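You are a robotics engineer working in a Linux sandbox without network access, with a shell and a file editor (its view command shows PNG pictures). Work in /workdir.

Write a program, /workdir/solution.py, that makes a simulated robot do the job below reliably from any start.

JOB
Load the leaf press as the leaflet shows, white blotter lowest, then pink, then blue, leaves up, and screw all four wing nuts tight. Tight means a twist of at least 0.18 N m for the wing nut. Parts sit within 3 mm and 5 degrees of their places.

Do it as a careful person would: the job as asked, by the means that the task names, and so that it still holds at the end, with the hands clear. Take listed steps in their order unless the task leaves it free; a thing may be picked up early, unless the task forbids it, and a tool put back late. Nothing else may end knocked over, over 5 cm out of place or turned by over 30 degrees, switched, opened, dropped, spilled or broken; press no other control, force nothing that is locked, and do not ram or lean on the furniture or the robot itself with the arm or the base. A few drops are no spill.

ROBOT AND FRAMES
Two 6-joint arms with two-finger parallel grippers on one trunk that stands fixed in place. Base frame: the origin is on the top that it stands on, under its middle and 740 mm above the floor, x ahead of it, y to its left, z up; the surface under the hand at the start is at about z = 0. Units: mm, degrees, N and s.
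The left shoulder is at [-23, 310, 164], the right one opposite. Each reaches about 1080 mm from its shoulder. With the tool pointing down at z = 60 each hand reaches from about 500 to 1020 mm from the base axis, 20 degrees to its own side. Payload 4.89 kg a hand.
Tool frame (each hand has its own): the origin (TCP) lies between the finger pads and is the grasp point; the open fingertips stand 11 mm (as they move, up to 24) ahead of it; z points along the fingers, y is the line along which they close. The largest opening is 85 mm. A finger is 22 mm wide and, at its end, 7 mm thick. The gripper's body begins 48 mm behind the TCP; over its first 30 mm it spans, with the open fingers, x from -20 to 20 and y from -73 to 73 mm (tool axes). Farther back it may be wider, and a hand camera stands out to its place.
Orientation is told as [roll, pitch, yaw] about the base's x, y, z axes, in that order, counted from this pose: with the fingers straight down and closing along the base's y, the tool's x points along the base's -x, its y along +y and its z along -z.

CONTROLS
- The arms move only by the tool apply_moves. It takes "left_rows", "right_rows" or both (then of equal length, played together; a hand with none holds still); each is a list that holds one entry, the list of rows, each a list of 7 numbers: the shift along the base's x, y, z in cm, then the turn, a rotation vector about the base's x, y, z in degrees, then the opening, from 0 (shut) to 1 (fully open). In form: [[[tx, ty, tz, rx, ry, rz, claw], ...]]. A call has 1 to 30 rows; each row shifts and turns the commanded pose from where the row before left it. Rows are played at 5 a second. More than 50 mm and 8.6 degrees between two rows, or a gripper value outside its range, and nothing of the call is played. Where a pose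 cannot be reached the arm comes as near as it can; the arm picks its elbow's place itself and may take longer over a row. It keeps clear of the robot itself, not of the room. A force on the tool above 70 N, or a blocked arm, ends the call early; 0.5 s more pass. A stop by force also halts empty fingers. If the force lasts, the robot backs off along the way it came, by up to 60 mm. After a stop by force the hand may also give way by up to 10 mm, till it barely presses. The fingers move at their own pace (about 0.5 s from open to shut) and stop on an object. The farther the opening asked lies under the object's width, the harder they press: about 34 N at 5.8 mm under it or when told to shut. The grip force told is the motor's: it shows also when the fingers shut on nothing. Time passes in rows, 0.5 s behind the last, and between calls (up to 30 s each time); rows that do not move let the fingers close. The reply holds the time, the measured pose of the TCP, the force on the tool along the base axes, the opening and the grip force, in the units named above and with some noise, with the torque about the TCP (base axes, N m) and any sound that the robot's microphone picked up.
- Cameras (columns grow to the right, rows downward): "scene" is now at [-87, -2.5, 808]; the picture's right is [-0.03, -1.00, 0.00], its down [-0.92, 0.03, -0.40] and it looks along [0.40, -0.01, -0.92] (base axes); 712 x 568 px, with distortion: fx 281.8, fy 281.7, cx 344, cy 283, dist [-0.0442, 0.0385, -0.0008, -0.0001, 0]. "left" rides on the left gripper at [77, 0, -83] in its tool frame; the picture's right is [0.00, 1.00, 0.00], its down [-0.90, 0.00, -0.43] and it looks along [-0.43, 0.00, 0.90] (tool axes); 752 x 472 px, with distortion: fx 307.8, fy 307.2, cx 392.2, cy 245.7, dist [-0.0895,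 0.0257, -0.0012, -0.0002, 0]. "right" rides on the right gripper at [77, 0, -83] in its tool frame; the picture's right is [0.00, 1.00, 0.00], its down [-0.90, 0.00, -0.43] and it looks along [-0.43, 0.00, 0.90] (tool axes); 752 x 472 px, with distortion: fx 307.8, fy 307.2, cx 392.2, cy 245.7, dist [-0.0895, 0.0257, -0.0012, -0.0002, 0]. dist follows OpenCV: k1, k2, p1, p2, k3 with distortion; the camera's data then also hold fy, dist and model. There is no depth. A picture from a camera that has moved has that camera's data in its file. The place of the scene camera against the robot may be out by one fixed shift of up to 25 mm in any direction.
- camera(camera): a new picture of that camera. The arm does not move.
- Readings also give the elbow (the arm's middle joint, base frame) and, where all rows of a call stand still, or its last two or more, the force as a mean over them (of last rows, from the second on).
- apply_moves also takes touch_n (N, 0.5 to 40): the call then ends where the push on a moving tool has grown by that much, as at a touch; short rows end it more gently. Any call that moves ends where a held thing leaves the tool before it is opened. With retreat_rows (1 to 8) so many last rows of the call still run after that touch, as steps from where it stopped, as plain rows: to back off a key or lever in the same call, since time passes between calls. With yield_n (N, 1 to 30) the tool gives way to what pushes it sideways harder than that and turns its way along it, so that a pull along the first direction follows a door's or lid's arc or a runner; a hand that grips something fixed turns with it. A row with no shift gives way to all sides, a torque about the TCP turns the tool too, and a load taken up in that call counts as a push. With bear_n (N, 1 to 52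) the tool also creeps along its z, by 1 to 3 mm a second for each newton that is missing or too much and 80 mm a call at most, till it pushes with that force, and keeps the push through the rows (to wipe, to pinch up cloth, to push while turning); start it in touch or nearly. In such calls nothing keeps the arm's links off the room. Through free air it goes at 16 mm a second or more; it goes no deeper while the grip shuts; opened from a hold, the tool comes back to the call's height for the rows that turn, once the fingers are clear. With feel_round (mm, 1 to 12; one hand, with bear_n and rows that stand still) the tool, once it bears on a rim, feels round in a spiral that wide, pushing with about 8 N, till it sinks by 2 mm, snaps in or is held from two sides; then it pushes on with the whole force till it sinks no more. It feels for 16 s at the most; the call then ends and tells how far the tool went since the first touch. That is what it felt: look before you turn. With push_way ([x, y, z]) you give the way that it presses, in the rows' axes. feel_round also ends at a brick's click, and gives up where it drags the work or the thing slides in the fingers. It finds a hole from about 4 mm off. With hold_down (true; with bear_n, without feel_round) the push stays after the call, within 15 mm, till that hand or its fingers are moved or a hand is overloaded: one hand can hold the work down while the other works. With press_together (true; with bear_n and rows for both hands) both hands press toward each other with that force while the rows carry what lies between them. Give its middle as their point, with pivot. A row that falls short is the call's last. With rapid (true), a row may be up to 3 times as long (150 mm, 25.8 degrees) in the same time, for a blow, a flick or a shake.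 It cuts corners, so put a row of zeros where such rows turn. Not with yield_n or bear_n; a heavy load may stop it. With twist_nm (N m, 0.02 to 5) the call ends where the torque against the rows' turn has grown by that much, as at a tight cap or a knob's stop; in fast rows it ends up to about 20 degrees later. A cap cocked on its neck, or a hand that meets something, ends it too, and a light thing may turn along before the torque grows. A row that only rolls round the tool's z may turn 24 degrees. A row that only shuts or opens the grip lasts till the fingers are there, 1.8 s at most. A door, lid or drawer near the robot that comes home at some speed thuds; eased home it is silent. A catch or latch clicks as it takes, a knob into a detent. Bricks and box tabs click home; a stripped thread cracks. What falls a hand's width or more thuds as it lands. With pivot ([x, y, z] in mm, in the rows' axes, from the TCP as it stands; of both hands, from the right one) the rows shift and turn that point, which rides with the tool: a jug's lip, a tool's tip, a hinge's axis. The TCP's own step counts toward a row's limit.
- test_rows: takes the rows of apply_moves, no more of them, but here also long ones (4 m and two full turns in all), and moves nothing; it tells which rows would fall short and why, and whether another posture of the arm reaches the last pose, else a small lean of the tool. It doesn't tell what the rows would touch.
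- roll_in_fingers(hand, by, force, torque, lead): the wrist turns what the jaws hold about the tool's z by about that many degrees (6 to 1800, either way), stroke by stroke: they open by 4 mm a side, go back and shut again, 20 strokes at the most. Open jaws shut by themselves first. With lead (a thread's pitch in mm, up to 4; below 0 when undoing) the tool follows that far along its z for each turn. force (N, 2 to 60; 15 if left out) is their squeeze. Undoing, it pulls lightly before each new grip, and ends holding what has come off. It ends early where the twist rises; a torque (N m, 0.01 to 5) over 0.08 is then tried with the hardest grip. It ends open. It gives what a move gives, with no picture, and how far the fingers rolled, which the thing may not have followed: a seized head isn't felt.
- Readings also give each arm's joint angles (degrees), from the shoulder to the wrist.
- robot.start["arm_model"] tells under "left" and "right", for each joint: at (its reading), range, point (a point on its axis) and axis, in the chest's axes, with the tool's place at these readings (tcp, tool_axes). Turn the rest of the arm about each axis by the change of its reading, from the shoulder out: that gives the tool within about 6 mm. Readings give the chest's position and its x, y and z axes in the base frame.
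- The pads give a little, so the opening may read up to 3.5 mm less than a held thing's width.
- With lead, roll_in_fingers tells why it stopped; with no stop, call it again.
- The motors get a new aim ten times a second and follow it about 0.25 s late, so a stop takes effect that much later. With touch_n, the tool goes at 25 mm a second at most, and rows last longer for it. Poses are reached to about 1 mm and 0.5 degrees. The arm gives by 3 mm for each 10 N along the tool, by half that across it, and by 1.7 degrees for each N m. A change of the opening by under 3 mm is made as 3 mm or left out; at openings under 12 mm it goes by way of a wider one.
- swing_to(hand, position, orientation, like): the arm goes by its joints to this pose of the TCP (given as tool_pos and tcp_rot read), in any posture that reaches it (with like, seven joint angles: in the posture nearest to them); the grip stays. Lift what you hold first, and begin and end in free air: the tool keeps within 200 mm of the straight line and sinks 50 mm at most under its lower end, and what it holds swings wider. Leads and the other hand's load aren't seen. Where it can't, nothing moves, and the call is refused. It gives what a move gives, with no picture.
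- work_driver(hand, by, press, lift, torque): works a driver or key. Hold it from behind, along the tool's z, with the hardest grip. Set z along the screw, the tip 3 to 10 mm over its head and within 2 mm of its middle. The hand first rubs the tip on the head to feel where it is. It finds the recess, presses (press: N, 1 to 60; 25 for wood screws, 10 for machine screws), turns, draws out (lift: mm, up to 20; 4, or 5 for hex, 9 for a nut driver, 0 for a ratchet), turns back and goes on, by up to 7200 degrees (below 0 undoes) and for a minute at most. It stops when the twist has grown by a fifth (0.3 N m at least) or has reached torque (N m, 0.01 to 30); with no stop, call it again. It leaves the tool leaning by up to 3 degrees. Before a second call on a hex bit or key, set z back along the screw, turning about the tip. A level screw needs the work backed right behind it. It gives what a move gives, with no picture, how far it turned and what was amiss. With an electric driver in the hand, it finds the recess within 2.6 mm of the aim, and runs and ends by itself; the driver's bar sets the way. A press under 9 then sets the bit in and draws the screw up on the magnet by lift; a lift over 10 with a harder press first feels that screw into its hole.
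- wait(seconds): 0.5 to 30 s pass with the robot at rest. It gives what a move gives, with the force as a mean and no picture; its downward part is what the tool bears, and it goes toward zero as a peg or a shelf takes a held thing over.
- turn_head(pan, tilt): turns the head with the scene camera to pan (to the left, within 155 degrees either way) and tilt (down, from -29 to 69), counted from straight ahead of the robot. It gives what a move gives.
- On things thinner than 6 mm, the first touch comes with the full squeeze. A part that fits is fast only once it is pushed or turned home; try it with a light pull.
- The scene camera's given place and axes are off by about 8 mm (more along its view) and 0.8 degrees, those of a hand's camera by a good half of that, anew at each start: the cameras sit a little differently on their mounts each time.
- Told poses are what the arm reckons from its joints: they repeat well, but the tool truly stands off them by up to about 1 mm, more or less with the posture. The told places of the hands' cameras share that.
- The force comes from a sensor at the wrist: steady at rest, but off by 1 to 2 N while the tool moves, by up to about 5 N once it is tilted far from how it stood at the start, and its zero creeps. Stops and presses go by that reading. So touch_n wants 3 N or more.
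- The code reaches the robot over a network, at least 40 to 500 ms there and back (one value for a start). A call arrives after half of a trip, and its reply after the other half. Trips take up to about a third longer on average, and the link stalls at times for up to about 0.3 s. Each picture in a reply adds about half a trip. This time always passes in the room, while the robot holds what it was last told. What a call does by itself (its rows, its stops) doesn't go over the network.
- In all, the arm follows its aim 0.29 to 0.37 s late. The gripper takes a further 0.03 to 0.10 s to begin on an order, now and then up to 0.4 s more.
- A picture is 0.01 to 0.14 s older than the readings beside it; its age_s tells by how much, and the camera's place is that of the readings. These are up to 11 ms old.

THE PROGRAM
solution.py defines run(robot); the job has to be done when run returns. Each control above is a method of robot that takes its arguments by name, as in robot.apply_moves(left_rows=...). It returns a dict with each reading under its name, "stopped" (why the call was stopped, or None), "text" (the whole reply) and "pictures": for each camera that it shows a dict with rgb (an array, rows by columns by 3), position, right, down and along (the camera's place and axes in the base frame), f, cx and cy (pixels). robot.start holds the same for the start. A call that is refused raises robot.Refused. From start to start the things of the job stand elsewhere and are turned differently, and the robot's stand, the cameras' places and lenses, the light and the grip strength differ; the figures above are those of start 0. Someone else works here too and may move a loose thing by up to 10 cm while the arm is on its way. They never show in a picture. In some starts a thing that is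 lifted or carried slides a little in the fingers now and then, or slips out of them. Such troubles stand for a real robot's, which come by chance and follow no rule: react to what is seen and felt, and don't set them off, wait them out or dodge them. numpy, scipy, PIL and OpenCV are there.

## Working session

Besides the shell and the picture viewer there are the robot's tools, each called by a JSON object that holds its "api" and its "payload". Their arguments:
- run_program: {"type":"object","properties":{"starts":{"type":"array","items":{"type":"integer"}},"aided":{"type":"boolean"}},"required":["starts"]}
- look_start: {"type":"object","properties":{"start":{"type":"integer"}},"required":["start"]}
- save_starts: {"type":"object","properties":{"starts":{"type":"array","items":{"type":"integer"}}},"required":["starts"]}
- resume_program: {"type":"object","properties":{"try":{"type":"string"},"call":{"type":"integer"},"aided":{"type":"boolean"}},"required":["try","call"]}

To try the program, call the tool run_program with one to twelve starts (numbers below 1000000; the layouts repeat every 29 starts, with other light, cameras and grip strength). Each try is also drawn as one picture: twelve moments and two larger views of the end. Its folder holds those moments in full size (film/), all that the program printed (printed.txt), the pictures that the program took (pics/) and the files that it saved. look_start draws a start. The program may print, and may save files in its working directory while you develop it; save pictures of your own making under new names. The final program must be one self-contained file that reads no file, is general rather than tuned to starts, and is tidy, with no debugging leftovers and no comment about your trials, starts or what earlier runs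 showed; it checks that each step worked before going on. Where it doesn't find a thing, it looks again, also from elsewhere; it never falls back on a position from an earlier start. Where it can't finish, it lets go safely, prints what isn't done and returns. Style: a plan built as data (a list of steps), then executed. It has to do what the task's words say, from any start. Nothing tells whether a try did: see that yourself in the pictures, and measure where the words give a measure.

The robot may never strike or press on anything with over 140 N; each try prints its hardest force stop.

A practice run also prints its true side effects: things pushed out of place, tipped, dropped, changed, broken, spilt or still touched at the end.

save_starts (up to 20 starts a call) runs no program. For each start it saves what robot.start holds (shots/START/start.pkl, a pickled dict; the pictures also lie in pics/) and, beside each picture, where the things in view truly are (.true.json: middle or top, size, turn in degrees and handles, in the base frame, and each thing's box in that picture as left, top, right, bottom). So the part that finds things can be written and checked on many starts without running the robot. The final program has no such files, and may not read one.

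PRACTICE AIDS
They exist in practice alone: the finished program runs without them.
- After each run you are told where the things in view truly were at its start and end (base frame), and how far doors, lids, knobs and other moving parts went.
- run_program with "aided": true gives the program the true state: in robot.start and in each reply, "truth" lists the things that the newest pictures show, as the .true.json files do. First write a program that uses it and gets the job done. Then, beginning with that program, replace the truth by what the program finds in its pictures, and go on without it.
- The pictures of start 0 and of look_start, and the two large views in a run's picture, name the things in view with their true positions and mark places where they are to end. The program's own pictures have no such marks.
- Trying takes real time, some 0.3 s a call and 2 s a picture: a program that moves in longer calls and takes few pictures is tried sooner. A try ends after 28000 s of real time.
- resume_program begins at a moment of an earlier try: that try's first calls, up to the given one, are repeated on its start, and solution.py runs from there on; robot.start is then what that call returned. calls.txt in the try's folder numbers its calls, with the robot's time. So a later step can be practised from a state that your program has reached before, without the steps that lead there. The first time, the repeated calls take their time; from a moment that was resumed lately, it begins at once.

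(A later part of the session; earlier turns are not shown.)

```bash
cd /workdir && cat src/30_parts.py src/50_bench.py src/55_planner.py
```

```text
# --------------------------------------------------------------------------------- the parts
# A part's frame lies in the middle of its underside, z up; it is gripped along its y.

BASE_TOP, STOP_TOP, STUD_TOP = 14.0, 47.0, 68.0
STUDS = [(50.0, 33.0), (-50.0, -33.0), (50.0, -33.0), (-50.0, 33.0)]
STOP_HOLES = [(86.0, 0.0), (-86.0, 0.0)]
BOARD_TOP, RISER_TOP, HOLDER_TOP = 6.0, 14.0, 20.0
BOSS_TOP, WING_THICKNESS, PITCH = 9.4, 2.7, 1.0     # of a wing nut


@dataclass(frozen=True)
class Colour:
    """A stretch of hues (log red/green, log blue/green) and of log brightness, against the table's."""
    first: tuple
    last: tuple
    spread: float
    light: tuple
    shaded: "Colour" = None

    def likeness(self, tint):
        first, along = np.array(self.first), np.subtract(self.last, self.first)
        offset = tint[..., :2] - first
        offset -= np.clip(offset @ along / (along @ along), 0, 1)[..., None] * along
        offset[..., 1] /= np.hypot(1, 0.03 * np.exp(-tint[..., 1] - tint[..., 2]) / self.spread)   # dim blue is unsure
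        off_light = tint[..., 2] - np.clip(tint[..., 2], *self.light)
        likeness = 1 / (1 + ((offset ** 2).sum(-1) / self.spread ** 2 + (off_light / 0.2) ** 2) ** 2)
        return likeness if self.shaded is None else np.maximum(likeness, self.shaded.likeness(tint))


PINE = Colour((0.12, -0.14), (0.21, -0.33), 0.055, (-0.45, 1.2))
KRAFT = Colour((0.24, -0.26), (0.30, -0.38), 0.06, (-0.6, 0.7))
WALNUT = Colour((0.17, -0.05), (0.42, -0.36), 0.075, (-2.0, -0.2), Colour((0.25, -0.3), (0.35, -0.45), 0.08, (-2.0, -1.0)))
BRASS = Colour((0.15, -0.52), (0.32, -1.5), 0.2, (-1.8, 1.2))
WHITE = Colour((0.0, 0.0), (0.05, -0.03), 0.07, (0.1, 1.3))
PINK = Colour((0.24, 0.08), (0.36, 0.02), 0.09, (-0.4, 1.0))
BLUE = Colour((-0.18, 0.16), (-0.26, 0.24), 0.08, (0.0, 1.0))
GREEN = Colour((-0.28, -0.22), (-0.48, -0.38), 0.10, (-1.2, 0.4))
STEEL = Colour((-0.04, -0.02), (0.10, 0.10), 0.10, (-0.5, 1.3), Colour((-0.05, -0.15), (0.10, 0.10), 0.10, (-1.6, -0.5)))
FELT = Colour((-0.14, 0.13), (-0.20, 0.26), 0.08, (-1.5, -0.1))
TABLE = Colour((-0.04, -0.04), (0.02, 0.03), 0.07, (-0.8, 0.3))


def circle(radius, z, count=24, middle=(0, 0)):
    angles = np.arange(count) * 2 * np.pi / count
    return np.stack([middle[0] + radius * np.cos(angles), middle[1] + radius * np.sin(angles),
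                     np.full(count, float(z))], 1)


def corners(size):
    return np.array(list(itertools.product((-0.5, 0.5), (-0.5, 0.5), (0, 1)))) * size


def rim(length, width, z, spacing):
    """Edge samples (point, outward direction, whether the part's colour lies inside) of a rectangle."""
    samples = []
    for out, side, across, along in ((X, Y, length, width), (Y, X, width, length)):
        count = int(np.clip(along / spacing, 10, 36))
        for sign, place in itertools.product((-1, 1), np.linspace(2 - along / 2, along / 2 - 2, count)):
            samples.append([*(sign * across / 2 * out + place * side + z * Z), *(sign * out), 1])
    return samples


def ring(radius, z, middle=(0, 0), hole=False, count=14, coloured=1):
    """Edge samples of a disc or of a hole."""
    return [[*point, *((-1 if hole else 1) * out), coloured]
            for point, out in zip(circle(radius, z, count, middle), circle(1, 0, count))]


@dataclass(frozen=True)
class Grip:
    """A way to pinch a part: at a point of it, along one of its axes."""
    height: float           # of the point, over the part's underside
    width: float
    dip: float              # how far under the point the fingertips should reach
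    least: float            # and how far they must
    axis: tuple = (0, 1, 0)
    cost: float = 0.0
    level: bool = False     # the fingers close on a level line, however the part is turned about its z


@dataclass(eq=False)
class Kind:
    """A sort of part: its size, its looks, the ways in which it can lie and be gripped."""
    name: str
    size: tuple
    colour: Colour
    grips: list = field(default_factory=list)
    edges: list = field(default_factory=list)       # samples on its top; without them its outline is used
    marks: list = field(default_factory=list)       # samples on its top that add to its outline
    pieces: list = None                             # convex pieces, as corner points
    rests: list = None                              # attitude on a level support, and period of its yaw
    support: float = RISER_TOP                      # the height on which it is laid out
    wobble: float = 1.0                             # how far off its attitude it tends to lie
    drop: float = 3.0                               # how far over its seat it may be let go
    pinch: float = 5.0                              # how far under its width the fingers are told to go
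    rims: tuple = (STUD_TOP,)                       # the heights on which it may catch on its way to its seat
    slack: float = 3.0                              # how far over its seat it may seem to be when it is there
    rocks: float = 0.0                              # the tilt from which it rocks upright by itself
    open_below: bool = False                        # its outline has no lower end
    sunk: float = 0.0                               # how much of it may be hidden while it stands

    def __post_init__(self):
        self.edges, self.marks = (np.array(samples, float).reshape(-1, 7) for samples in (self.edges, self.marks))
        self.pieces = self.pieces or [corners(self.size)]
        self.rests = self.rests or [(np.eye(4), 180)]
        self.middle = shift(z=self.size[2] / 2)
        self.round = self.rests[0][1] == 0

    def points(self):
        return np.concatenate(self.pieces)

    def lodgings(self, levels):
        """How it may be found (rest, height): as it is laid out, or in any rest on one of the levels."""
        rests = range(len(self.rests))
        laid_out = {(rest, self.support) for rest in rests[:1 if self.sunk else None]}
        return sorted(laid_out | set(itertools.product(rests, levels)))

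    def stagings(self, pose):
        """The attitudes in which it can be set down, from this pose.  Let go half raised, a nut rocks upright."""
        attitudes = [attitude for attitude, _ in self.rests[1 if self.sunk else 0:2]]
        tip = np.clip(tilt_of(pose) - 76, 0, self.rocks)
        edge = np.sign(-pose[2, 0]) * self.size[0] / 2
        return [attitudes[0] @ shift(x=edge) @ turn(Y * np.sign(edge) * tip) @ shift(x=-edge), *attitudes[1:]]

    def settled(self, pose):
        """How it comes to lie when it is let go in this pose."""
        if tilt_of(pose) > 45:
            return pose
        return flat(*pose[:2, 3], apply(pose, self.points())[:, 2].min(), yaw_of(pose))

    def variants(self, pose):
        """Poses that are easily taken for this one: a nut on its side may have rolled on one wing or tipped on both."""
        if not self.rocks or tilt_of(pose) < 45:
            return [pose]
        heading = flat(*(pose @ self.middle)[:3, 3], np.degrees(np.arctan2(pose[1, 2], pose[0, 2])))
        return [pose] + [heading @ turn(Y * tip) @ turn(Z * roll) @ inverse(self.middle)
                         for tip, roll in ((90, 0), (90, 18), (90, -18), (119, 0))]

    def look(self, pose):
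        """The kind as it shows in this pose, unless it is held."""
        if not self.sunk or tilt_of(pose) > 45:
            return self
        return replace(self, pieces=[np.maximum(piece, (-99, -99, self.sunk)) for piece in self.pieces], open_below=True)


def sheet(name, thickness, colour):
    grip = Grip(thickness / 2, 58.0, max(thickness / 2 + 1.5, 8 - thickness / 2), 0.3)
    return Kind(name, (161.0, 58.0, thickness), colour, [grip], rim(161.0, 58.0, thickness, 4), pinch=3.0, drop=8.0,
                rims=(STUD_TOP, STOP_TOP))


def on_side(angle, middle, height):
    """The attitude of a part that has fallen over towards x, with its middle at a height."""
    return shift(z=height) @ turn(angle * Y) @ shift(z=-middle)


def drum(*rings):
    return np.concatenate([circle(radius, z) for radius, z in rings])


def wing(sign):
    outline = [(5.0, 2.3), (11.1, 4.1), (16.0, 10.2), (16.0, 16.2), (12.9, 18.3), (8.6, 16.4), (5.0, 9.7)]
    return np.array([(x, sign * y, z) for y, z in outline for x in (-WING_THICKNESS / 2, WING_THICKNESS / 2)])


BASE = Kind("press base", (204.0, 104.0, BASE_TOP), PINE, support=0.0, wobble=0.3, edges=(
    rim(204.0, 103.4, BASE_TOP, 5)
    + [s for hole in STOP_HOLES for s in ring(4.47, BASE_TOP, hole, hole=True)]
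    + [s for stud in STUDS for s in ring(1.95, STUD_TOP + 0.3, stud, count=10, coloured=0)]))
WHITE_BLOTTER = sheet("white blotter", 3.0, WHITE)
PINK_BLOTTER = sheet("pink blotter", 3.0, PINK)
BLUE_BLOTTER = sheet("blue blotter", 3.0, BLUE)
CARD = sheet("drying card", 4.0, KRAFT)
PLATE = sheet("pressing plate", 9.0, GREEN)
BATTEN = Kind("clamp batten", (92.0, 22.0, 12.0), WALNUT, [Grip(6.0, 22.0, 4.5, -1.5)],
              rim(91.6, 21.6, 12.0, 3) + [s for x in (-33, 33) for s in ring(3.9, 12.0, (x, 0), hole=True)],
              support=BOARD_TOP / 2, wobble=6.0)
WASHER = Kind("washer", (18.0, 18.0, 2.0), STEEL, [Grip(1.0, 18.0, 5.0, 0.0, level=True)],
              ring(9.05, 2.0, count=40) + ring(3.25, 2.0, hole=True, count=18),
              pieces=[drum((9, 0), (9, 2))], rests=[(np.eye(4), 0)], drop=6.0)
STOP = Kind("end stop", (8.0, 8.0, 44.0), WALNUT, [Grip(35.0, 8.0, 8.0, 1.5, level=True)], support=7.0, wobble=2.0, drop=0.0,
            pieces=[drum((3, 0), (4, 1), (4, 43), (3, 44))], sunk=14.0, rims=(BASE_TOP,), slack=5.0,
            rests=[(np.eye(4), 0), (on_side(90, 22, 4), 180)])
NUT = Kind("wing nut", (13.0, 32.0, 18.2), BRASS,
           [Grip(13.2, 32.0, 6.0, 0.0, level=True), Grip(8.7, 17.4, 5.0, -0.2, axis=(0, 0, 1), cost=25)],
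           support=BOARD_TOP / 2, wobble=8.0, slack=2.5, rocks=28.0, marks=ring(2.9, BOSS_TOP, hole=True, count=24),
           pieces=[drum((6.7, 0), (5.35, BOSS_TOP)), wing(1), wing(-1)],
           rests=[(np.eye(4), 180), (on_side(90, 9.1, 6.5), 360), (on_side(119, 9.1, 5.9), 360)])

# ---------------------------------------------------------------- what is known of the table

@dataclass(eq=False)
class Part:
    kind: Kind
    pose: np.ndarray        # in the base frame; in the tool's while a hand holds it
    width: float = 0.0      # between the fingers that hold it
    origin: object = None   # the tool's pose when it took the part
    staged: bool = False    # set down on its way to the press

    def outline(self):
        return apply(self.pose, np.concatenate([corners(np.multiply(self.kind.size, (share, 1, 1)))
                                                for share in (1, 0.5, 0)]))

    def moved(self, frame):
        return Part(self.kind, frame @ self.pose)

    def middle(self):
        return (self.pose @ self.kind.middle)[:3, 3]

    def box(self, margin=0.0):
        return self.pose @ self.kind.middle, np.add(self.kind.size, 2 * margin)

    def stand(self):
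        """A box round the riser, pin or holder on which the part was laid out, if there is one."""
        x, y, z = self.pose[:3, 3]
        if abs(z - self.kind.support) > 6 or tilt_of(self.pose) > 15:
            return []
        if self.kind is STOP:
            return [(shift(x, y, HOLDER_TOP / 2), (60, 60, HOLDER_TOP))] if z > BOARD_TOP / 2 else []
        riser = flat(x, y, RISER_TOP / 2 - 1, yaw_of(self.pose)), (*np.subtract(self.kind.size[:2], 9), RISER_TOP)
        return [riser] if self.kind.support == RISER_TOP else []


class Bench:
    """The parts that were found, those that are built in, and a map of the table under them."""
    CELL = 3.0

    def __init__(self):
        self.press = None
        self.loose = []
        self.built = []         # their poses are in the press's frame
        self.stands = []
        self.missed = {}        # where a part of a kind was last seen before it went missing
        self.cells = plane_grid((250, 0), (330, 870), self.CELL, BOARD_TOP / 2)
        self.sums = np.full((3, *self.cells.shape[:2]), 1e-6)      # felt, bare table, weight
        self.boards = np.zeros(self.cells.shape[:2])

    def stack(self, without=None):
        return [part.moved(self.press.pose) for part in self.built if part is not without]

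    def built_at(self, kind, place):
        return next((part for part in self.built
                     if part.kind is kind and np.linalg.norm(part.pose[:2, 3] - place) < 5), None)

    def of_kind(self, kind):
        return [part for part in self.loose if part.kind is kind]

    def count(self, kind):
        return sum(part.kind is kind for part in self.loose + self.built)

    def take(self, part):
        """Strike off a loose part; what it lay on stays."""
        if part in self.loose:
            self.loose.remove(part)
            self.stands += part.stand()

    def lose(self, part):
        """Strike off a part that is not where it was."""
        self.take(part)
        self.missed[part.kind] = part.middle() * (1, 1, 0) + (0, 0, 10)

    def boxes(self, without=None):
        """Everything that a hand has to keep clear of."""
        return ([part.box(1.0) for part in self.loose if part is not without]
                + [box for part in self.loose for box in part.stand()] + self.stands
                + [part.box() for part in [self.press, *self.stack(without)]]
                + [(self.press.pose @ shift(x, y, STUD_TOP / 2), (6, 6, STUD_TOP)) for x, y in STUDS])

    def levels(self, place, reach):
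        """The heights on which something dropped near a place may have come to lie."""
        levels = [BOARD_TOP / 2]
        for middle, size in self.boxes():
            top = middle[2, 3] + size[2] / 2
            if min(size[:2]) > 20 and box_distance(place, [(middle, size)]) < reach and top > min(levels) + 6:
                levels += [top] if all(abs(top - level) > 6 for level in levels) else []
        return levels

    def admits(self, part, strayed):
        """Whether a part that seems to be seen can be there; only one that has strayed may lie on others."""
        others = self.loose + self.stack() + ([] if self.press is None else [self.press])
        for other in others:
            if overlap(part.kind, part.pose, other.kind, other.pose):
                on_top = part.middle()[2] > other.middle()[2] + other.kind.size[2] / 2
                if not strayed or not on_top or other.kind.colour is part.kind.colour and other.kind.size[0] < 50:
                    return False
        return not strayed or -11 < self.hover(part) < 11

    def hover(self, part):
        """How far a part seems to be over the floor or the stand that it is most likely to rest on."""
        points, support = apply(part.pose, part.kind.points()), part.kind.support
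        lowest = points[:, 2].min()
        below = [box for box in self.boxes() if box[0][2, 3] < lowest]
        return min([(points[:, 2] - self.floor(points, below)).min()] + [lowest - support] * (support > BOARD_TOP), key=abs)

    def chart(self, picture):
        """Add what a picture shows of the felt boards and of the bare table; near views count most."""
        weight = picture.shows(self.cells) * (300 / np.linalg.norm(self.cells - picture.pose[:3, 3], axis=-1)) ** 6
        tints = picture.tint(picture.colours(picture.project(self.cells)))
        self.sums += weight * np.stack([FELT.likeness(tints), TABLE.likeness(tints), np.ones_like(weight)])
        felt = ndimage.binary_opening(self.sums[0] > np.maximum(self.sums[1], 0.25 * self.sums[2]), np.ones((2, 2)))
        felt &= np.linalg.norm(self.cells, axis=-1) > 75
        patches, count = ndimage.label(ndimage.binary_dilation(felt, iterations=3))
        boards = np.zeros(felt.shape, np.uint8)
        for patch in range(1, count + 1):
            cells = np.argwhere(felt & (patches == patch))[:, ::-1]
            if len(cells) > 400:
                cv2.fillConvexPoly(boards, cv2.convexHull(np.int32(cells)), 1)
        self.boards = BOARD_TOP * boards

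    def floor(self, points, boxes):
        """The height of whatever lies under each point."""
        cell = np.rint((points[:, :2] - self.cells[0, 0, :2]) / self.CELL).astype(int)
        column, row = np.clip(cell, 0, np.array(self.boards.shape[::-1]) - 1).T
        heights = self.boards[row, column]
        for middle, size in boxes:
            if np.abs(middle[:2, 3] - points[0, :2]).max() < max(size) + 100:
                level = np.column_stack([points[:, :2], np.full(len(points), middle[2, 3])])
                under = np.all(np.abs((level - middle[:3, 3]) @ middle[:3, :3]) < np.add(size, 1.0) / 2, axis=1)
                heights[under] = np.maximum(heights[under], middle[2, 3] + np.abs(middle[2, :3]) @ size / 2)
        return heights

    def clear_spots(self, radius, near, without=None):
        """Places on the bare table with so much room round them, the nearest to a point first."""
        boxes = self.boxes(without)
        sideways = [middle[1, 3] for middle, _ in boxes]
        x, y = self.cells[..., 0], self.cells[..., 1]
        bare = ndimage.median_filter(self.sums[1] / self.sums[2], 3) > 0.35
        bare &= (x > 60) & (x < LEAFLET_FOOT - 30) & (y > min(sideways) - 40) & (y < max(sideways) + 40)
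        bare &= box_distance(self.cells, [(shift(z=BOARD_TOP / 2 - m[2, 3]) @ m, size) for m, size in boxes]) > 5
        room = ndimage.distance_transform_edt(bare & (self.boards == 0)) * self.CELL
        places, rooms = self.cells[room > radius] * (1, 1, 0), room[room > radius]
        spots = []
        for place in places[np.argsort(np.linalg.norm(places - near, axis=1) - 4 * np.minimum(rooms - radius, 20))][::5]:
            if all(np.linalg.norm(place - other) > 70 for other in spots):
                spots.append(place)
        return spots

# ------------------------------------------------------------------------ choosing the grasps

LEANS = (0, 10, -10, 18, -18, 25, -25, 32, -32, 40, -40, 50, -50, 58, -58)
SPARE_OPENING, RELEASE_OPENING = 11.0, 8.0
CLEAR_OF_WINGS = 43.0   # the opening with which the fingers pass round a nut


@dataclass
class Hold:
    """One hand's way of taking a part from where it lies."""
    arm: Arm
    grip: Grip
    spin: float
    lean: float
    tool: np.ndarray = None     # the tool's pose in the part's frame
    grounded: bool = False      # the fingertips have to go right down to the floor
    cost: float = 0.0
    room: float = None          # what the arm's lack of room adds to the cost, once that is known


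@dataclass
class Move:
    """Taking a part to a seat in the press or, on its way there, to a clear spot."""
    hold: Hold
    target: np.ndarray          # the part's pose; a seat's is in the press's frame
    stops: int                  # how often it is yet to be set down on the table, this time included


def leaning_cost(pose):
    lean = 180 - tilt_of(pose)
    return np.inf if lean > 63 else 0.4 * lean + lean ** 2 / 100


class Planner:
    def __init__(self, rig, bench):
        self.rig, self.bench = rig, bench
        self.refused = []       # tool poses that an arm turned out not to manage

    def room_cost(self, arm, poses, opening, boxes, guard=GUARD):
        """How awkward it is to lower a hand to each of these poses; infinite if it cannot be done."""
        if any(other is arm and max(np.divide(gap(pose, poses[0]), (25, 14))) < 1 for other, pose in self.refused):
            return np.inf
        joints = []
        for pose in poses:
            for raised in (pose, shift(z=25) @ pose, shift(z=25) @ self.rig.lifted(arm, pose, opening)):
                joints.append(arm.solve(raised))
                if joints[-1] is None:
                    return np.inf
        joints = np.array(joints)
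        if np.abs(np.diff(joints[:, 5])).max() > 180:
            return np.inf
        own, free, radii = arm.clearance(joints, opening, None, boxes, guard=guard)
        spare = (free - 0.15 * (radii - 3.8)).min(0)
        if own.min() < 0 or spare.min() < -0.1:
            return np.inf
        own = min(own.min(), self.rig.best_parking(arm, joints, opening, guard)[1])
        if own < 0:
            return np.inf
        return (2 * max(0, 50 - guard - own) + 0.4 * max(0, 10 - spare[radii > 7].min()) ** 2
                + max(0, 35 - joints[:, 2].min()) + max(0, np.abs(joints[:, 5]).max() - 150))

    def shaped(self, part, hold, boxes, lenience=0.0):
        """The hold worked out for where the part lies, or None if the fingers cannot get at it so."""
        grip, point = hold.grip, apply(part.pose, hold.grip.height * Z)
        if part.kind.round or hold.spin == 0:
            closing = (part.pose @ turn(Z * hold.spin))[:3, :3] @ grip.axis
        else:
            closing = -part.pose[:3, :3] @ grip.axis
        slant = abs(closing[2])
        if slant > 0.4:
            return None
        if grip.level:
            closing, point = unit(closing * (1, 1, 0)), point - slant * grip.width / 2 * Z * (not part.kind.round)
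        down = unit(closing[2] * closing - Z)
        pose = np.eye(4)
        pose[:3, :3] = np.stack([np.cross(closing, down), closing, down], 1) @ turn(Y * hold.lean)[:3, :3]
        sine, cosine = abs(np.sin(np.radians(hold.lean))), np.cos(np.radians(hold.lean))
        tips = np.concatenate([fingertips(grip.width + more) for more in (0, SPARE_OPENING / 2, SPARE_OPENING)])
        dip = grip.dip
        for _ in range(3):
            inset = min(0.55 * max(dip, 0) / sine, FINGER_WIDTH / 2) if sine else FINGER_WIDTH / 2
            depth = (dip - inset * sine) / cosine
            on_pad = np.sign(pose[2, 0]) * (inset - FINGER_WIDTH / 2) * X + (tip_reach(grip.width) - depth) * Z
            pose[:3, 3] = point - pose[:3, :3] @ on_pad
            points = apply(pose, tips)
            too_low = (self.bench.floor(points, boxes) + 0.5 - points[:, 2]).max()
            if too_low < 0.05:
                break
            dip -= too_low
        if too_low > 0.3 or depth < grip.least - lenience:
            return None
        cost = (grip.cost + 8 * (grip.dip - dip) + leaning_cost(pose) + abs(hold.lean) * part.kind.size[0] / 80
                + 60 * slant + 12 * (hold.arm.parking is not None))
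        return replace(hold, tool=inverse(part.pose) @ pose, cost=cost, room=None, grounded=dip < 3)

    def holds(self, part, boxes, leans=LEANS):
        """Every way in which fingers can take a part."""
        spins = range(0, 360, 30) if part.kind.round else (0, 180)
        found = [self.shaped(part, Hold(*choice), boxes)
                 for choice in itertools.product(self.rig.arms, part.kind.grips, spins, leans)]
        return list(filter(None, found))

    def room_to_take(self, part, hold, boxes):
        if hold.room is None:
            hold.room = self.room_cost(hold.arm, [part.pose @ hold.tool], hold.grip.width + SPARE_OPENING, boxes)
        return hold.room

    def release(self, width, pose, boxes):
        """How far over its place a part has to be let go, so that the fingertips stay clear."""
        points = apply(pose, np.concatenate([fingertips(width), fingertips(width + RELEASE_OPENING)]))
        return max(0.0, (self.bench.floor(points, boxes) + 0.3 - points[:, 2]).max())

    def placing_cost(self, kind, hold, target, stops, boxes):
        pose = target @ hold.tool
        drop = self.release(hold.grip.width, pose, boxes)
        if drop > (3.5 if stops else kind.drop) or kind is NUT and not stops and tilt_of(pose) < 164:
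            return np.inf
        opening = hold.grip.width + RELEASE_OPENING
        return 3 * drop + self.room_cost(hold.arm, [shift(z=drop) @ pose], opening, boxes, SAFE_GUARD)

    def best_move(self, part, holds, targets, stops, boxes):
        """The cheapest pair of a hold and a target; the targets differ only in their yaw."""
        best, least = None, np.inf
        frame = np.eye(4) if stops else self.bench.press.pose
        costs = [hold.cost + leaning_cost(targets[0] @ hold.tool) for hold in holds]
        for fixed, hold in sorted(zip(costs, holds), key=lambda entry: entry[0]):
            for target in targets:
                if fixed >= least - 5 or fixed + self.room_to_take(part, hold, boxes) >= least - 5:
                    break
                cost = fixed + hold.room + self.placing_cost(part.kind, hold, frame @ target, stops, boxes)
                if cost < least:
                    best, least = Move(hold, target, stops), cost
        return best

    def next_move(self, part, seats, most=2, holds=None, boxes=None):
        """The move to one of the seats or else the first move of a way there, with at most so many stops."""
        kind = part.kind
        boxes = boxes or self.bench.boxes(part)
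        holds = holds or self.holds(part, boxes, LEANS[:1] if kind is NUT and not most else LEANS)
        move = self.best_move(part, holds, seats, 0, boxes)
        if move or not most:
            return move
        near = (part.middle() + self.bench.press.middle()) / 2
        spots = self.bench.clear_spots(np.hypot(*kind.size[:2]) / 2 + 22, near, part)[:6]
        for stops in range(1, most + 1):
            for attitude, spot in itertools.product(kind.stagings(part.pose)[:stops], spots):
                targets = [flat(*spot, yaw) @ attitude for yaw in range(0, 360, 30)]
                for _ in range(3):
                    move = self.best_move(part, holds, targets, stops, boxes)
                    if not move:
                        break
                    if self.next_move(Part(kind, kind.settled(move.target)), seats, stops - 1, boxes=boxes):
                        return move
                    targets = [target for target in targets if gap(target, move.target)[1] > 45]
        return None

    def stroke(self, nut, most):
        """The hand, its pose over the flats of the wings, and the angle for the next stroke at a nut on its stud."""
        x, y, z = nut.pose[:3, 3]
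        height = max(z + BOSS_TOP, STUD_TOP) + 2 + tip_reach(WING_THICKNESS)
        starts = [self.bench.press.pose @ shift(x, y, height) @ pointing(yaw_of(nut.pose) + more) for more in (90, 270)]
        boxes = self.bench.boxes(nut)
        arms = sorted(self.rig.arms, key=lambda arm: arm.parking is not None)
        for guard, angle, arm in itertools.product((SAFE_GUARD, GUARD), (most, most * 2 / 3, most / 3), arms):
            costs = [self.room_cost(arm, [start, *rolled(start, angle, 30)], CLEAR_OF_WINGS, boxes, guard)
                     for start in starts]
            if min(costs) < np.inf:
                return arm, starts[np.argmin(costs)], angle
        self.refused.clear()
        raise Trouble("no hand has room to turn the wing nut")
```

```bash
cd /workdir && cat src/60_looking.py; cat dev/off.py; cat dev/res.sh
```

```text
# ----------------------------------------------------------------------------------- looking

CAMERA_PLACE = np.array([77.0, 0.0, -83.0])
SIGHT_LINE = unit(np.array([-0.33, 0.0, 0.94]))     # passes the picture's middle on the side away from the fingers
SWEEPS = (([(130, 110), (350, 40), (340, 320), (330, 620), (170, 640)], 320),
          ([(80, 250), (230, 130), (420, 170), (260, 300), (420, 440), (230, 480), (380, 720), (100, 620)], 250),
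          ([(120, 60), (300, 60), (180, 260), (440, 320), (260, 520), (400, 600), (160, 740)], 280))
FALSE_LEVELS = (-10.0, 10.0)    # where the table may seem to be to a camera whose true place is not yet known
SURE = 0.7              # the trust in a fit from which on it is taken for the part


def viewpoints(rig, arm, target, distance, sway, leans=(20, 5, 35, -12)):
    """Tool poses, the handiest first, from which a hand's camera has a free view of a point that is so far aside."""
    other = rig.other(arm).capsules(rig.other(arm).joints)
    screens = [np.concatenate([a, b]) for a, b in zip(other, map(np.array, zip(*MAST)))]
    found = []
    for (rank, lean), yaw in itertools.product(enumerate(leans), range(0, 360, 20)):
        pose = pointing(yaw, lean)
        pose[:3, 3] = target - pose[:3, :3] @ (CAMERA_PLACE + distance * SIGHT_LINE + sway * Y)
        pose = rig.lifted(arm, pose, FULL_OPENING)
        joints = arm.solve(pose)
        if joints is None or arm.clearance(joints, FULL_OPENING, other)[0][0] < 25:
            continue
        ray = np.linspace(target, apply(pose, CAMERA_PLACE), 12)
        if (segment_distance(ray, *screens[:2]) - screens[2]).min() > -5:
            found.append((60 * rank + np.abs(joints - arm.joints) @ (1, 1, 1, 1, 1, 0.5), pose))
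    return [pose for _, pose in sorted(found, key=lambda entry: entry[0])]


def nearest_half_turn(pose, like):
    return min((pose @ turn(Z * half) for half in (0, 180)), key=lambda turned: gap(turned, like)[1])


class Scout:
    """Finds and measures things with the hands' cameras."""

    def __init__(self, rig, bench):
        self.rig, self.bench = rig, bench
        self.sweeps = itertools.cycle(SWEEPS)

    def snap(self, arm):
        return Picture(self.rig.robot.camera(camera=arm.name)["pictures"][arm.name], arm)

    def views(self, arm, target, distance, count=1, sway=0.0):
        """Pictures of a point from up to so many sides, which differ as much as they can."""
        other = self.rig.other(arm)
        if arm.held or np.linalg.norm(target - arm.root) > 1100:
            return
        self.rig.park(other, other.parking or PARK_PANS[0])
        poses, taken = viewpoints(self.rig, arm, target, distance, sway), []
        for _ in range(min(count + 4, len(poses))):
            pose = max(poses, key=lambda pose: min([gap(pose, earlier)[1] for earlier in taken], default=0))
            poses = [other for other in poses if other is not pose]
            with suppress(OutOfReach):
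                self.rig.travel(arm, pose, FULL_OPENING)
                taken.append(pose)
                yield self.snap(arm)
            if len(taken) == count:
                return

    def aside(self, arm, pose, part, opening, offsets):
        """A picture of a part from one side of a pose, taken at travelling height; None if there is no room."""
        across = unit(pose[:3, 1] * (1, 1, 0))
        other = self.rig.other(arm)
        self.rig.make_room(arm, pose, opening)
        places = []
        for (back, side), sign in itertools.product(offsets, (1, -1)):
            place = shift(*(back * np.cross(across, Z) + sign * side * across)) @ pose
            place = self.rig.lifted(arm, place, opening, arm.load())
            points, joints = apply(inverse(place), part.outline()), arm.solve(place)
            if (joints is not None and unit((points.mean(0) - CAMERA_PLACE) * (1, 0, 1)) @ SIGHT_LINE > 0.88
                    and blocked(CAMERA_PLACE, points, finger_boxes(opening)).mean() < (0.1 if part.kind.size[0] < 50 else 0.5)):
                room = arm.clearance(joints, opening, other.capsules(other.joints), load=arm.load())[0][0]
                places += [(len(places) // 2 - min(room, 55) / 15, place)] if room > 5 else []
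        for _, place in sorted(places, key=lambda entry: entry[0]):
            with suppress(OutOfReach):
                self.rig.cross(arm, place, opening, 2)
                return self.snap(arm)
        return None

    # -- the table as a whole

    def sweep(self, targets, distance):
        """Pictures of the whole table; each hand takes its own half."""
        pictures = []
        for arm in sorted(self.rig.arms, key=lambda arm: arm.parking is not None):
            side = np.sign(arm.root[1])
            taken = [picture for x, y in targets for picture in self.views(arm, np.array([x, side * y, 10.0]), distance)]
            if arm.grey is None and taken:
                arm.grey = np.median([picture.grey for picture in taken[:3]], 0)
            for picture in taken:
                picture.grey = picture.table_colour()
            pictures += taken
        return pictures

    def candidates(self, pictures, kind, middle=None, reach=280, strayed=False):
        """Parts of a kind (trust, pose, fit) that the pictures show and that are not yet known."""
        found = []
        for picture in pictures:
            place = picture.aim() if middle is None else middle
            found += detect(picture, kind, place, reach, self.bench.levels(place, reach) if strayed else ())
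        return apart(kind, [entry for entry in found if self.bench.admits(Part(kind, entry[1]), strayed)])

    def take_stock(self, pictures, wanted, least=0.45, **where):
        """Enter the parts that are still missing, the large ones first."""
        for kind in sorted(wanted, key=lambda kind: -np.prod(kind.size)):
            missing = wanted[kind] - self.bench.count(kind)
            for trust, pose, result in self.candidates(pictures, kind, **where)[:missing] if missing > 0 else []:
                hover = self.bench.hover(Part(kind, pose))
                pose = result.sightings[0].picture.raised(pose, -hover * (abs(hover) < 8))
                log('candidate', kind.name, round(trust, 2), desc(kind, pose)) if where or trust < .8 else 0
                if trust > least:
                    self.bench.loose.append(Part(kind, pose))

    def looks_round(self, place):
        """Sets of pictures of the table round a place, from ever more sides."""
        arms = sorted(self.rig.arms, key=lambda arm: np.linalg.norm(arm.pose[:3, 3] - place))
        for distance, count in ((270, 1), (230, 3)):
            for arm in arms:
                for picture in self.views(arm, place, distance, count):
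                    self.bench.chart(picture)
                    yield picture

    def search_round(self, kind, number, place):
        """Look round a place until so many parts of a kind are known; tells whether they are."""
        for picture in self.looks_round(place):
            self.take_stock([picture], {kind: number}, SURE, middle=place, reach=170, strayed=True)
            if self.bench.count(kind) >= number:
                return True
        return False

    def search(self, kind, number, place):
        """Look for a part of a kind that is missing: round a place, if one is given, then everywhere."""
        if place is None or not self.search_round(kind, self.bench.count(kind) + 1, place):
            if not self.bench.of_kind(kind):
                self.take_stock(self.sweep(*next(self.sweeps)), {kind: number}, strayed=True)

    def find_press(self, pictures):
        found = apart(BASE, [entry for picture in pictures
                             for entry in detect(picture, BASE, picture.aim(), 280, FALSE_LEVELS)])
        if not found or found[0][0] < 0.5:
            raise Trouble("the press base was not found")
        self.bench.press = Part(BASE, found[0][1])

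    def find_press_again(self):
        """Look for the press, with what is built on it, round the place where it was."""
        press, before = self.bench.press, self.bench.press.pose
        for picture in self.looks_round(press.middle()):
            for _, pose in spot(picture, BASE, press.middle(), 200, 0, before[2, 3])[:3]:
                press.pose = nearest_half_turn(pose, before)
                if self.measure_press([picture]):
                    return
                press.pose = before
        raise Trouble("the press was not found again")

    # -- the cameras' true places

    def sight_press(self, arm):
        """Sightings of the bare press base from several sides."""
        sightings = []
        for picture in itertools.chain(*(self.views(arm, self.bench.press.middle(), 215, 3, sway) for sway in (90, -90))):
            found = detect(picture, BASE, self.bench.press.middle(), 150, FALSE_LEVELS)
            if found and found[0][0] > SURE:
                sightings.append(sight(picture, BASE, nearest_half_turn(found[0][1], self.bench.press.pose), 2))
        if len(sightings) < 4:
            raise Trouble(f"the {arm.name} camera did not see enough of the press base")
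        return sightings

    def calibrate(self, arm, sightings, height, doubt):
        """Solve for the camera's true place and for the press, whose top is at about that height."""
        x, y, _ = self.bench.press.pose[:3, 3]
        level = flat(x, y, height - BASE_TOP, yaw_of(self.bench.press.pose))

        def misses(step):
            return np.concatenate([s.misses(level @ nudge(step[6:]), s.picture.told @ nudge(step[:6]))
                                   for s in sightings])
        step = np.zeros(12)
        for scale in (60, 10, 2, 0.7):
            step = robust_solve(misses, step, (6, 6, 8, 1, 1, 1, 50, 50, doubt, 0.1, 0.1, 20), scale)
        if np.mean(np.abs(misses(step)) < 0.9) < 0.8:
            raise Trouble(f"the {arm.name} camera's views of the press base do not agree")
        arm.eye = nudge(step[:6])
        self.bench.press.pose = level @ nudge(step[6:])

    # -- single things

    def measure_press(self, pictures, load=None):
        """Refresh the press's pose; tells whether the pictures show it where it was."""
        boxes = [part.box(1.5) for part in self.bench.stack()]
        pictures = [picture.behind(boxes + ([load.moved(picture.tool).box(2.5)] if load else []))
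                    for picture in pictures]
        result = fit(pictures, BASE, self.bench.press.pose, (3, 3, 0.7, 0.1, 0.1, 2))
        log('press', desc(BASE, result.pose), 'q %.2f s %.2f c %.2f' % (result.quality, result.shown, result.colour))
        if result.trust(0.15) > SURE:
            x, y, z = result.pose[:3, 3]
            self.bench.press.pose = flat(x, y, z, yaw_of(result.pose))
        return result.trust(0.15) > SURE

    def refit(self, part, pictures):
        """The best fit of a loose part at about its known pose; if the pictures allow it, at rest on its support."""
        kind, first = part.kind, pictures[0]

        def attempt(pose, doubt):
            spread = 3, 3, doubt, kind.wobble, kind.wobble, 4
            return fit(pictures, kind.look(pose), pose, spread, reaches=(10, 6, 4, 2.5, 2))
        heights, leeway = ((0,), 8) if len(pictures) == 1 else ((0, 5, -5), 2.5)
        free = max((attempt(first.raised(pose, height), 3) for pose in kind.variants(part.pose) for height in heights),
                   key=Fit.trust)
        hover = self.bench.hover(Part(kind, free.pose))
        resting = attempt(first.raised(free.pose, -hover), 0.3)
        log('  refit', 'free %.2f hover %.1f rest %.2f' % (free.trust(), hover, resting.trust()))
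        return resting if abs(hover) < leeway and resting.trust() > free.trust() - 0.12 else free

    def measure_nut(self, nut, picture, weight):
        """Refresh the turn and, with that weight, the height of a nut on its stud; tells whether it is there."""
        press = self.bench.press.pose
        best = max((fit([picture], NUT, press @ shift(z=higher) @ nut.pose @ turn(Z * yaw), (0.4, 0.4, 2, 1, 1, 8),
                        reaches=(8, 5, 3, 2)) for yaw in range(0, 180, 20) for higher in (0, 3)), key=Fit.trust)
        pose = inverse(press) @ best.pose
        log('nut', nut.pose[2, 3].round(1), pose[:3, 3], 'yaw %.0f tilt %.0f t %.2f' % (wrap(yaw_of(pose) - yaw_of(nut.pose), 180), tilt_of(pose), best.trust()))
        if best.trust() > 0.5:
            nut.pose = flat(*nut.pose[:2, 3], nut.pose[2, 3] + weight * (pose[2, 3] - nut.pose[2, 3]), yaw_of(pose))
        return best.trust() > 0.5

    def measure_held(self, arm, picture, refine=True):
        """Refresh the pose of what the hand holds; tells whether it has slid or turned in the fingers.

        The camera lies in the plane in which a part can slide, so it tells little about the way along its view.
        """
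        part = arm.held
        pose, closing = picture.tool @ part.pose, picture.tool[:3, 1]
        axes = flat(0, 0, 0, np.degrees(np.arctan2(-closing[0], closing[1])))

        def attempt(spread, slide=0, tip=0):
            guess = [*axes[:3, :3].T @ picture.tool[:3, 2] * slide, 0, tip, 0]
            return fit([picture], part.kind, pose, (*spread, 6 if part.kind is NUT else 1), axes, (7, 4, 2.5, 2), guess)

        def merit(result):
            return result.quality * min(1, result.shown / 0.25) - 0.004 * np.abs(result.step[:5]).sum()
        sway = 0.2 if part.kind is WASHER else 1.5
        lean = abs(axes[:3, 0] @ picture.tool[:3, 2])
        steady = attempt((1.5, 1, 0.4, 0.4, sway))
        slid = max((attempt((0.7 + 8 * lean, 1, 8, 0.4, sway), slide) for slide in (0, 5, -5, 10)), key=merit)
        moved = (np.linalg.norm(slid.step[:3]) > 2 and merit(slid) > merit(steady) + (0.1 if abs(steady.step[0]) < 1.6 else -0.1))
        best = slid if moved else steady
        if merit(best) < 0.6:
            turned = max((attempt((3, 1, 5, 0.4, 20), *guess) for guess in itertools.product(
                (0, 4, -3), (4, -4, 9, -9, 16, -16, 25, -25))), key=merit)
            best, moved = (turned, True) if merit(turned) > merit(best) + 0.25 else (best, moved)
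        log('held', 'MOVED' * int(moved), steady.step, '%.2f' % merit(steady), slid.step, '%.2f' % merit(slid), *([best.step, merit(best)] if best is not slid and best is not steady else []))
        if merit(best) > 0.45 and (moved or refine):
            part.pose = inverse(picture.tool) @ best.pose
        return moved and merit(best) > 0.45
"""offline helpers: load a run's state and pictures"""
import sys,glob; sys.path.insert(0,'/workdir/dev')
from viz import *
import lib
exec(open('/workdir/dev/trace.py').read(),lib.__dict__); lib.Tap.calls=0
class FR: start=None
def state(run,name):
    return lib.restore(FR(),glob.glob(f'/workdir/runs/{run}*/{name}.pkl')[0])
def pic(run,w,n):
    """n-th picture taken by the program (1-based), with the tool pose saved by the tap"""
    d=glob.glob(f'/workdir/runs/{run}*')[0]
    f=sorted((x for x in glob.glob(d+'/pics/*.png') if not x.split('/')[-1].startswith('000')),key=lambda x:int(x.split('/')[-1].split('_')[0]))[n-1]
    j=json.load(open(f[:-3]+'json')); j['rgb']=cv2.imread(f)[...,::-1]
    arm=copy.copy(w.rig.arms[f.endswith('right.png')])
    T=np.eye(4); T[:3]=np.stack([j[k] for k in('right','down','along','position')],1)
    C=np.eye(4); s,c=np.sin(np.radians(25.6)),np.cos(np.radians(25.6)); C[:3]=np.array([[0,1,0],[-c,0,-s],[-s,0,c],[77,0,-83]]).T
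    arm.pose=T@inverse(C)
    try:
        L=pickle.load(open(d+'/pics.pkl','rb'))[n-1]; arm.pose,arm.opening=L[:2]; j.update(L[2])
    except Exception: pass
    p=Picture(j,arm); p.file=f; return p
def moves(run):
    out=[]
    with open(glob.glob(f'/workdir/runs/{run}*/moves.pkl')[0],'rb') as h:
        while True:
            try: out.append(pickle.load(h))
            except EOFError: return out
def replay(m,w):
    n,k,poses,out=m; i=int('right_rows' in k); arm=w.rig.arms[i]; P=poses[i]; L=[]
    for r in k[arm.name+'_rows'][0]:
        Q=turn(np.array(r[3:6]))@P; Q[:3,3]=P[:3,3]+10*np.array(r[:3]); P=Q; L.append(P)
    return arm,L
#!/bin/bash
# res.sh RUN STEP0 [STEP1] [file]
cd /workdir; echo "import glob; FROM='$1'; STEP0=$2; STEP1=${3:-99}" > /tmp/from.py; dev/build.sh dev/trace.py dev/r1.py /tmp/from.py ${4:-dev/r2.py}
grep "saved s$2\$" runs/$1*/log.txt; ls -d runs/$1*
```

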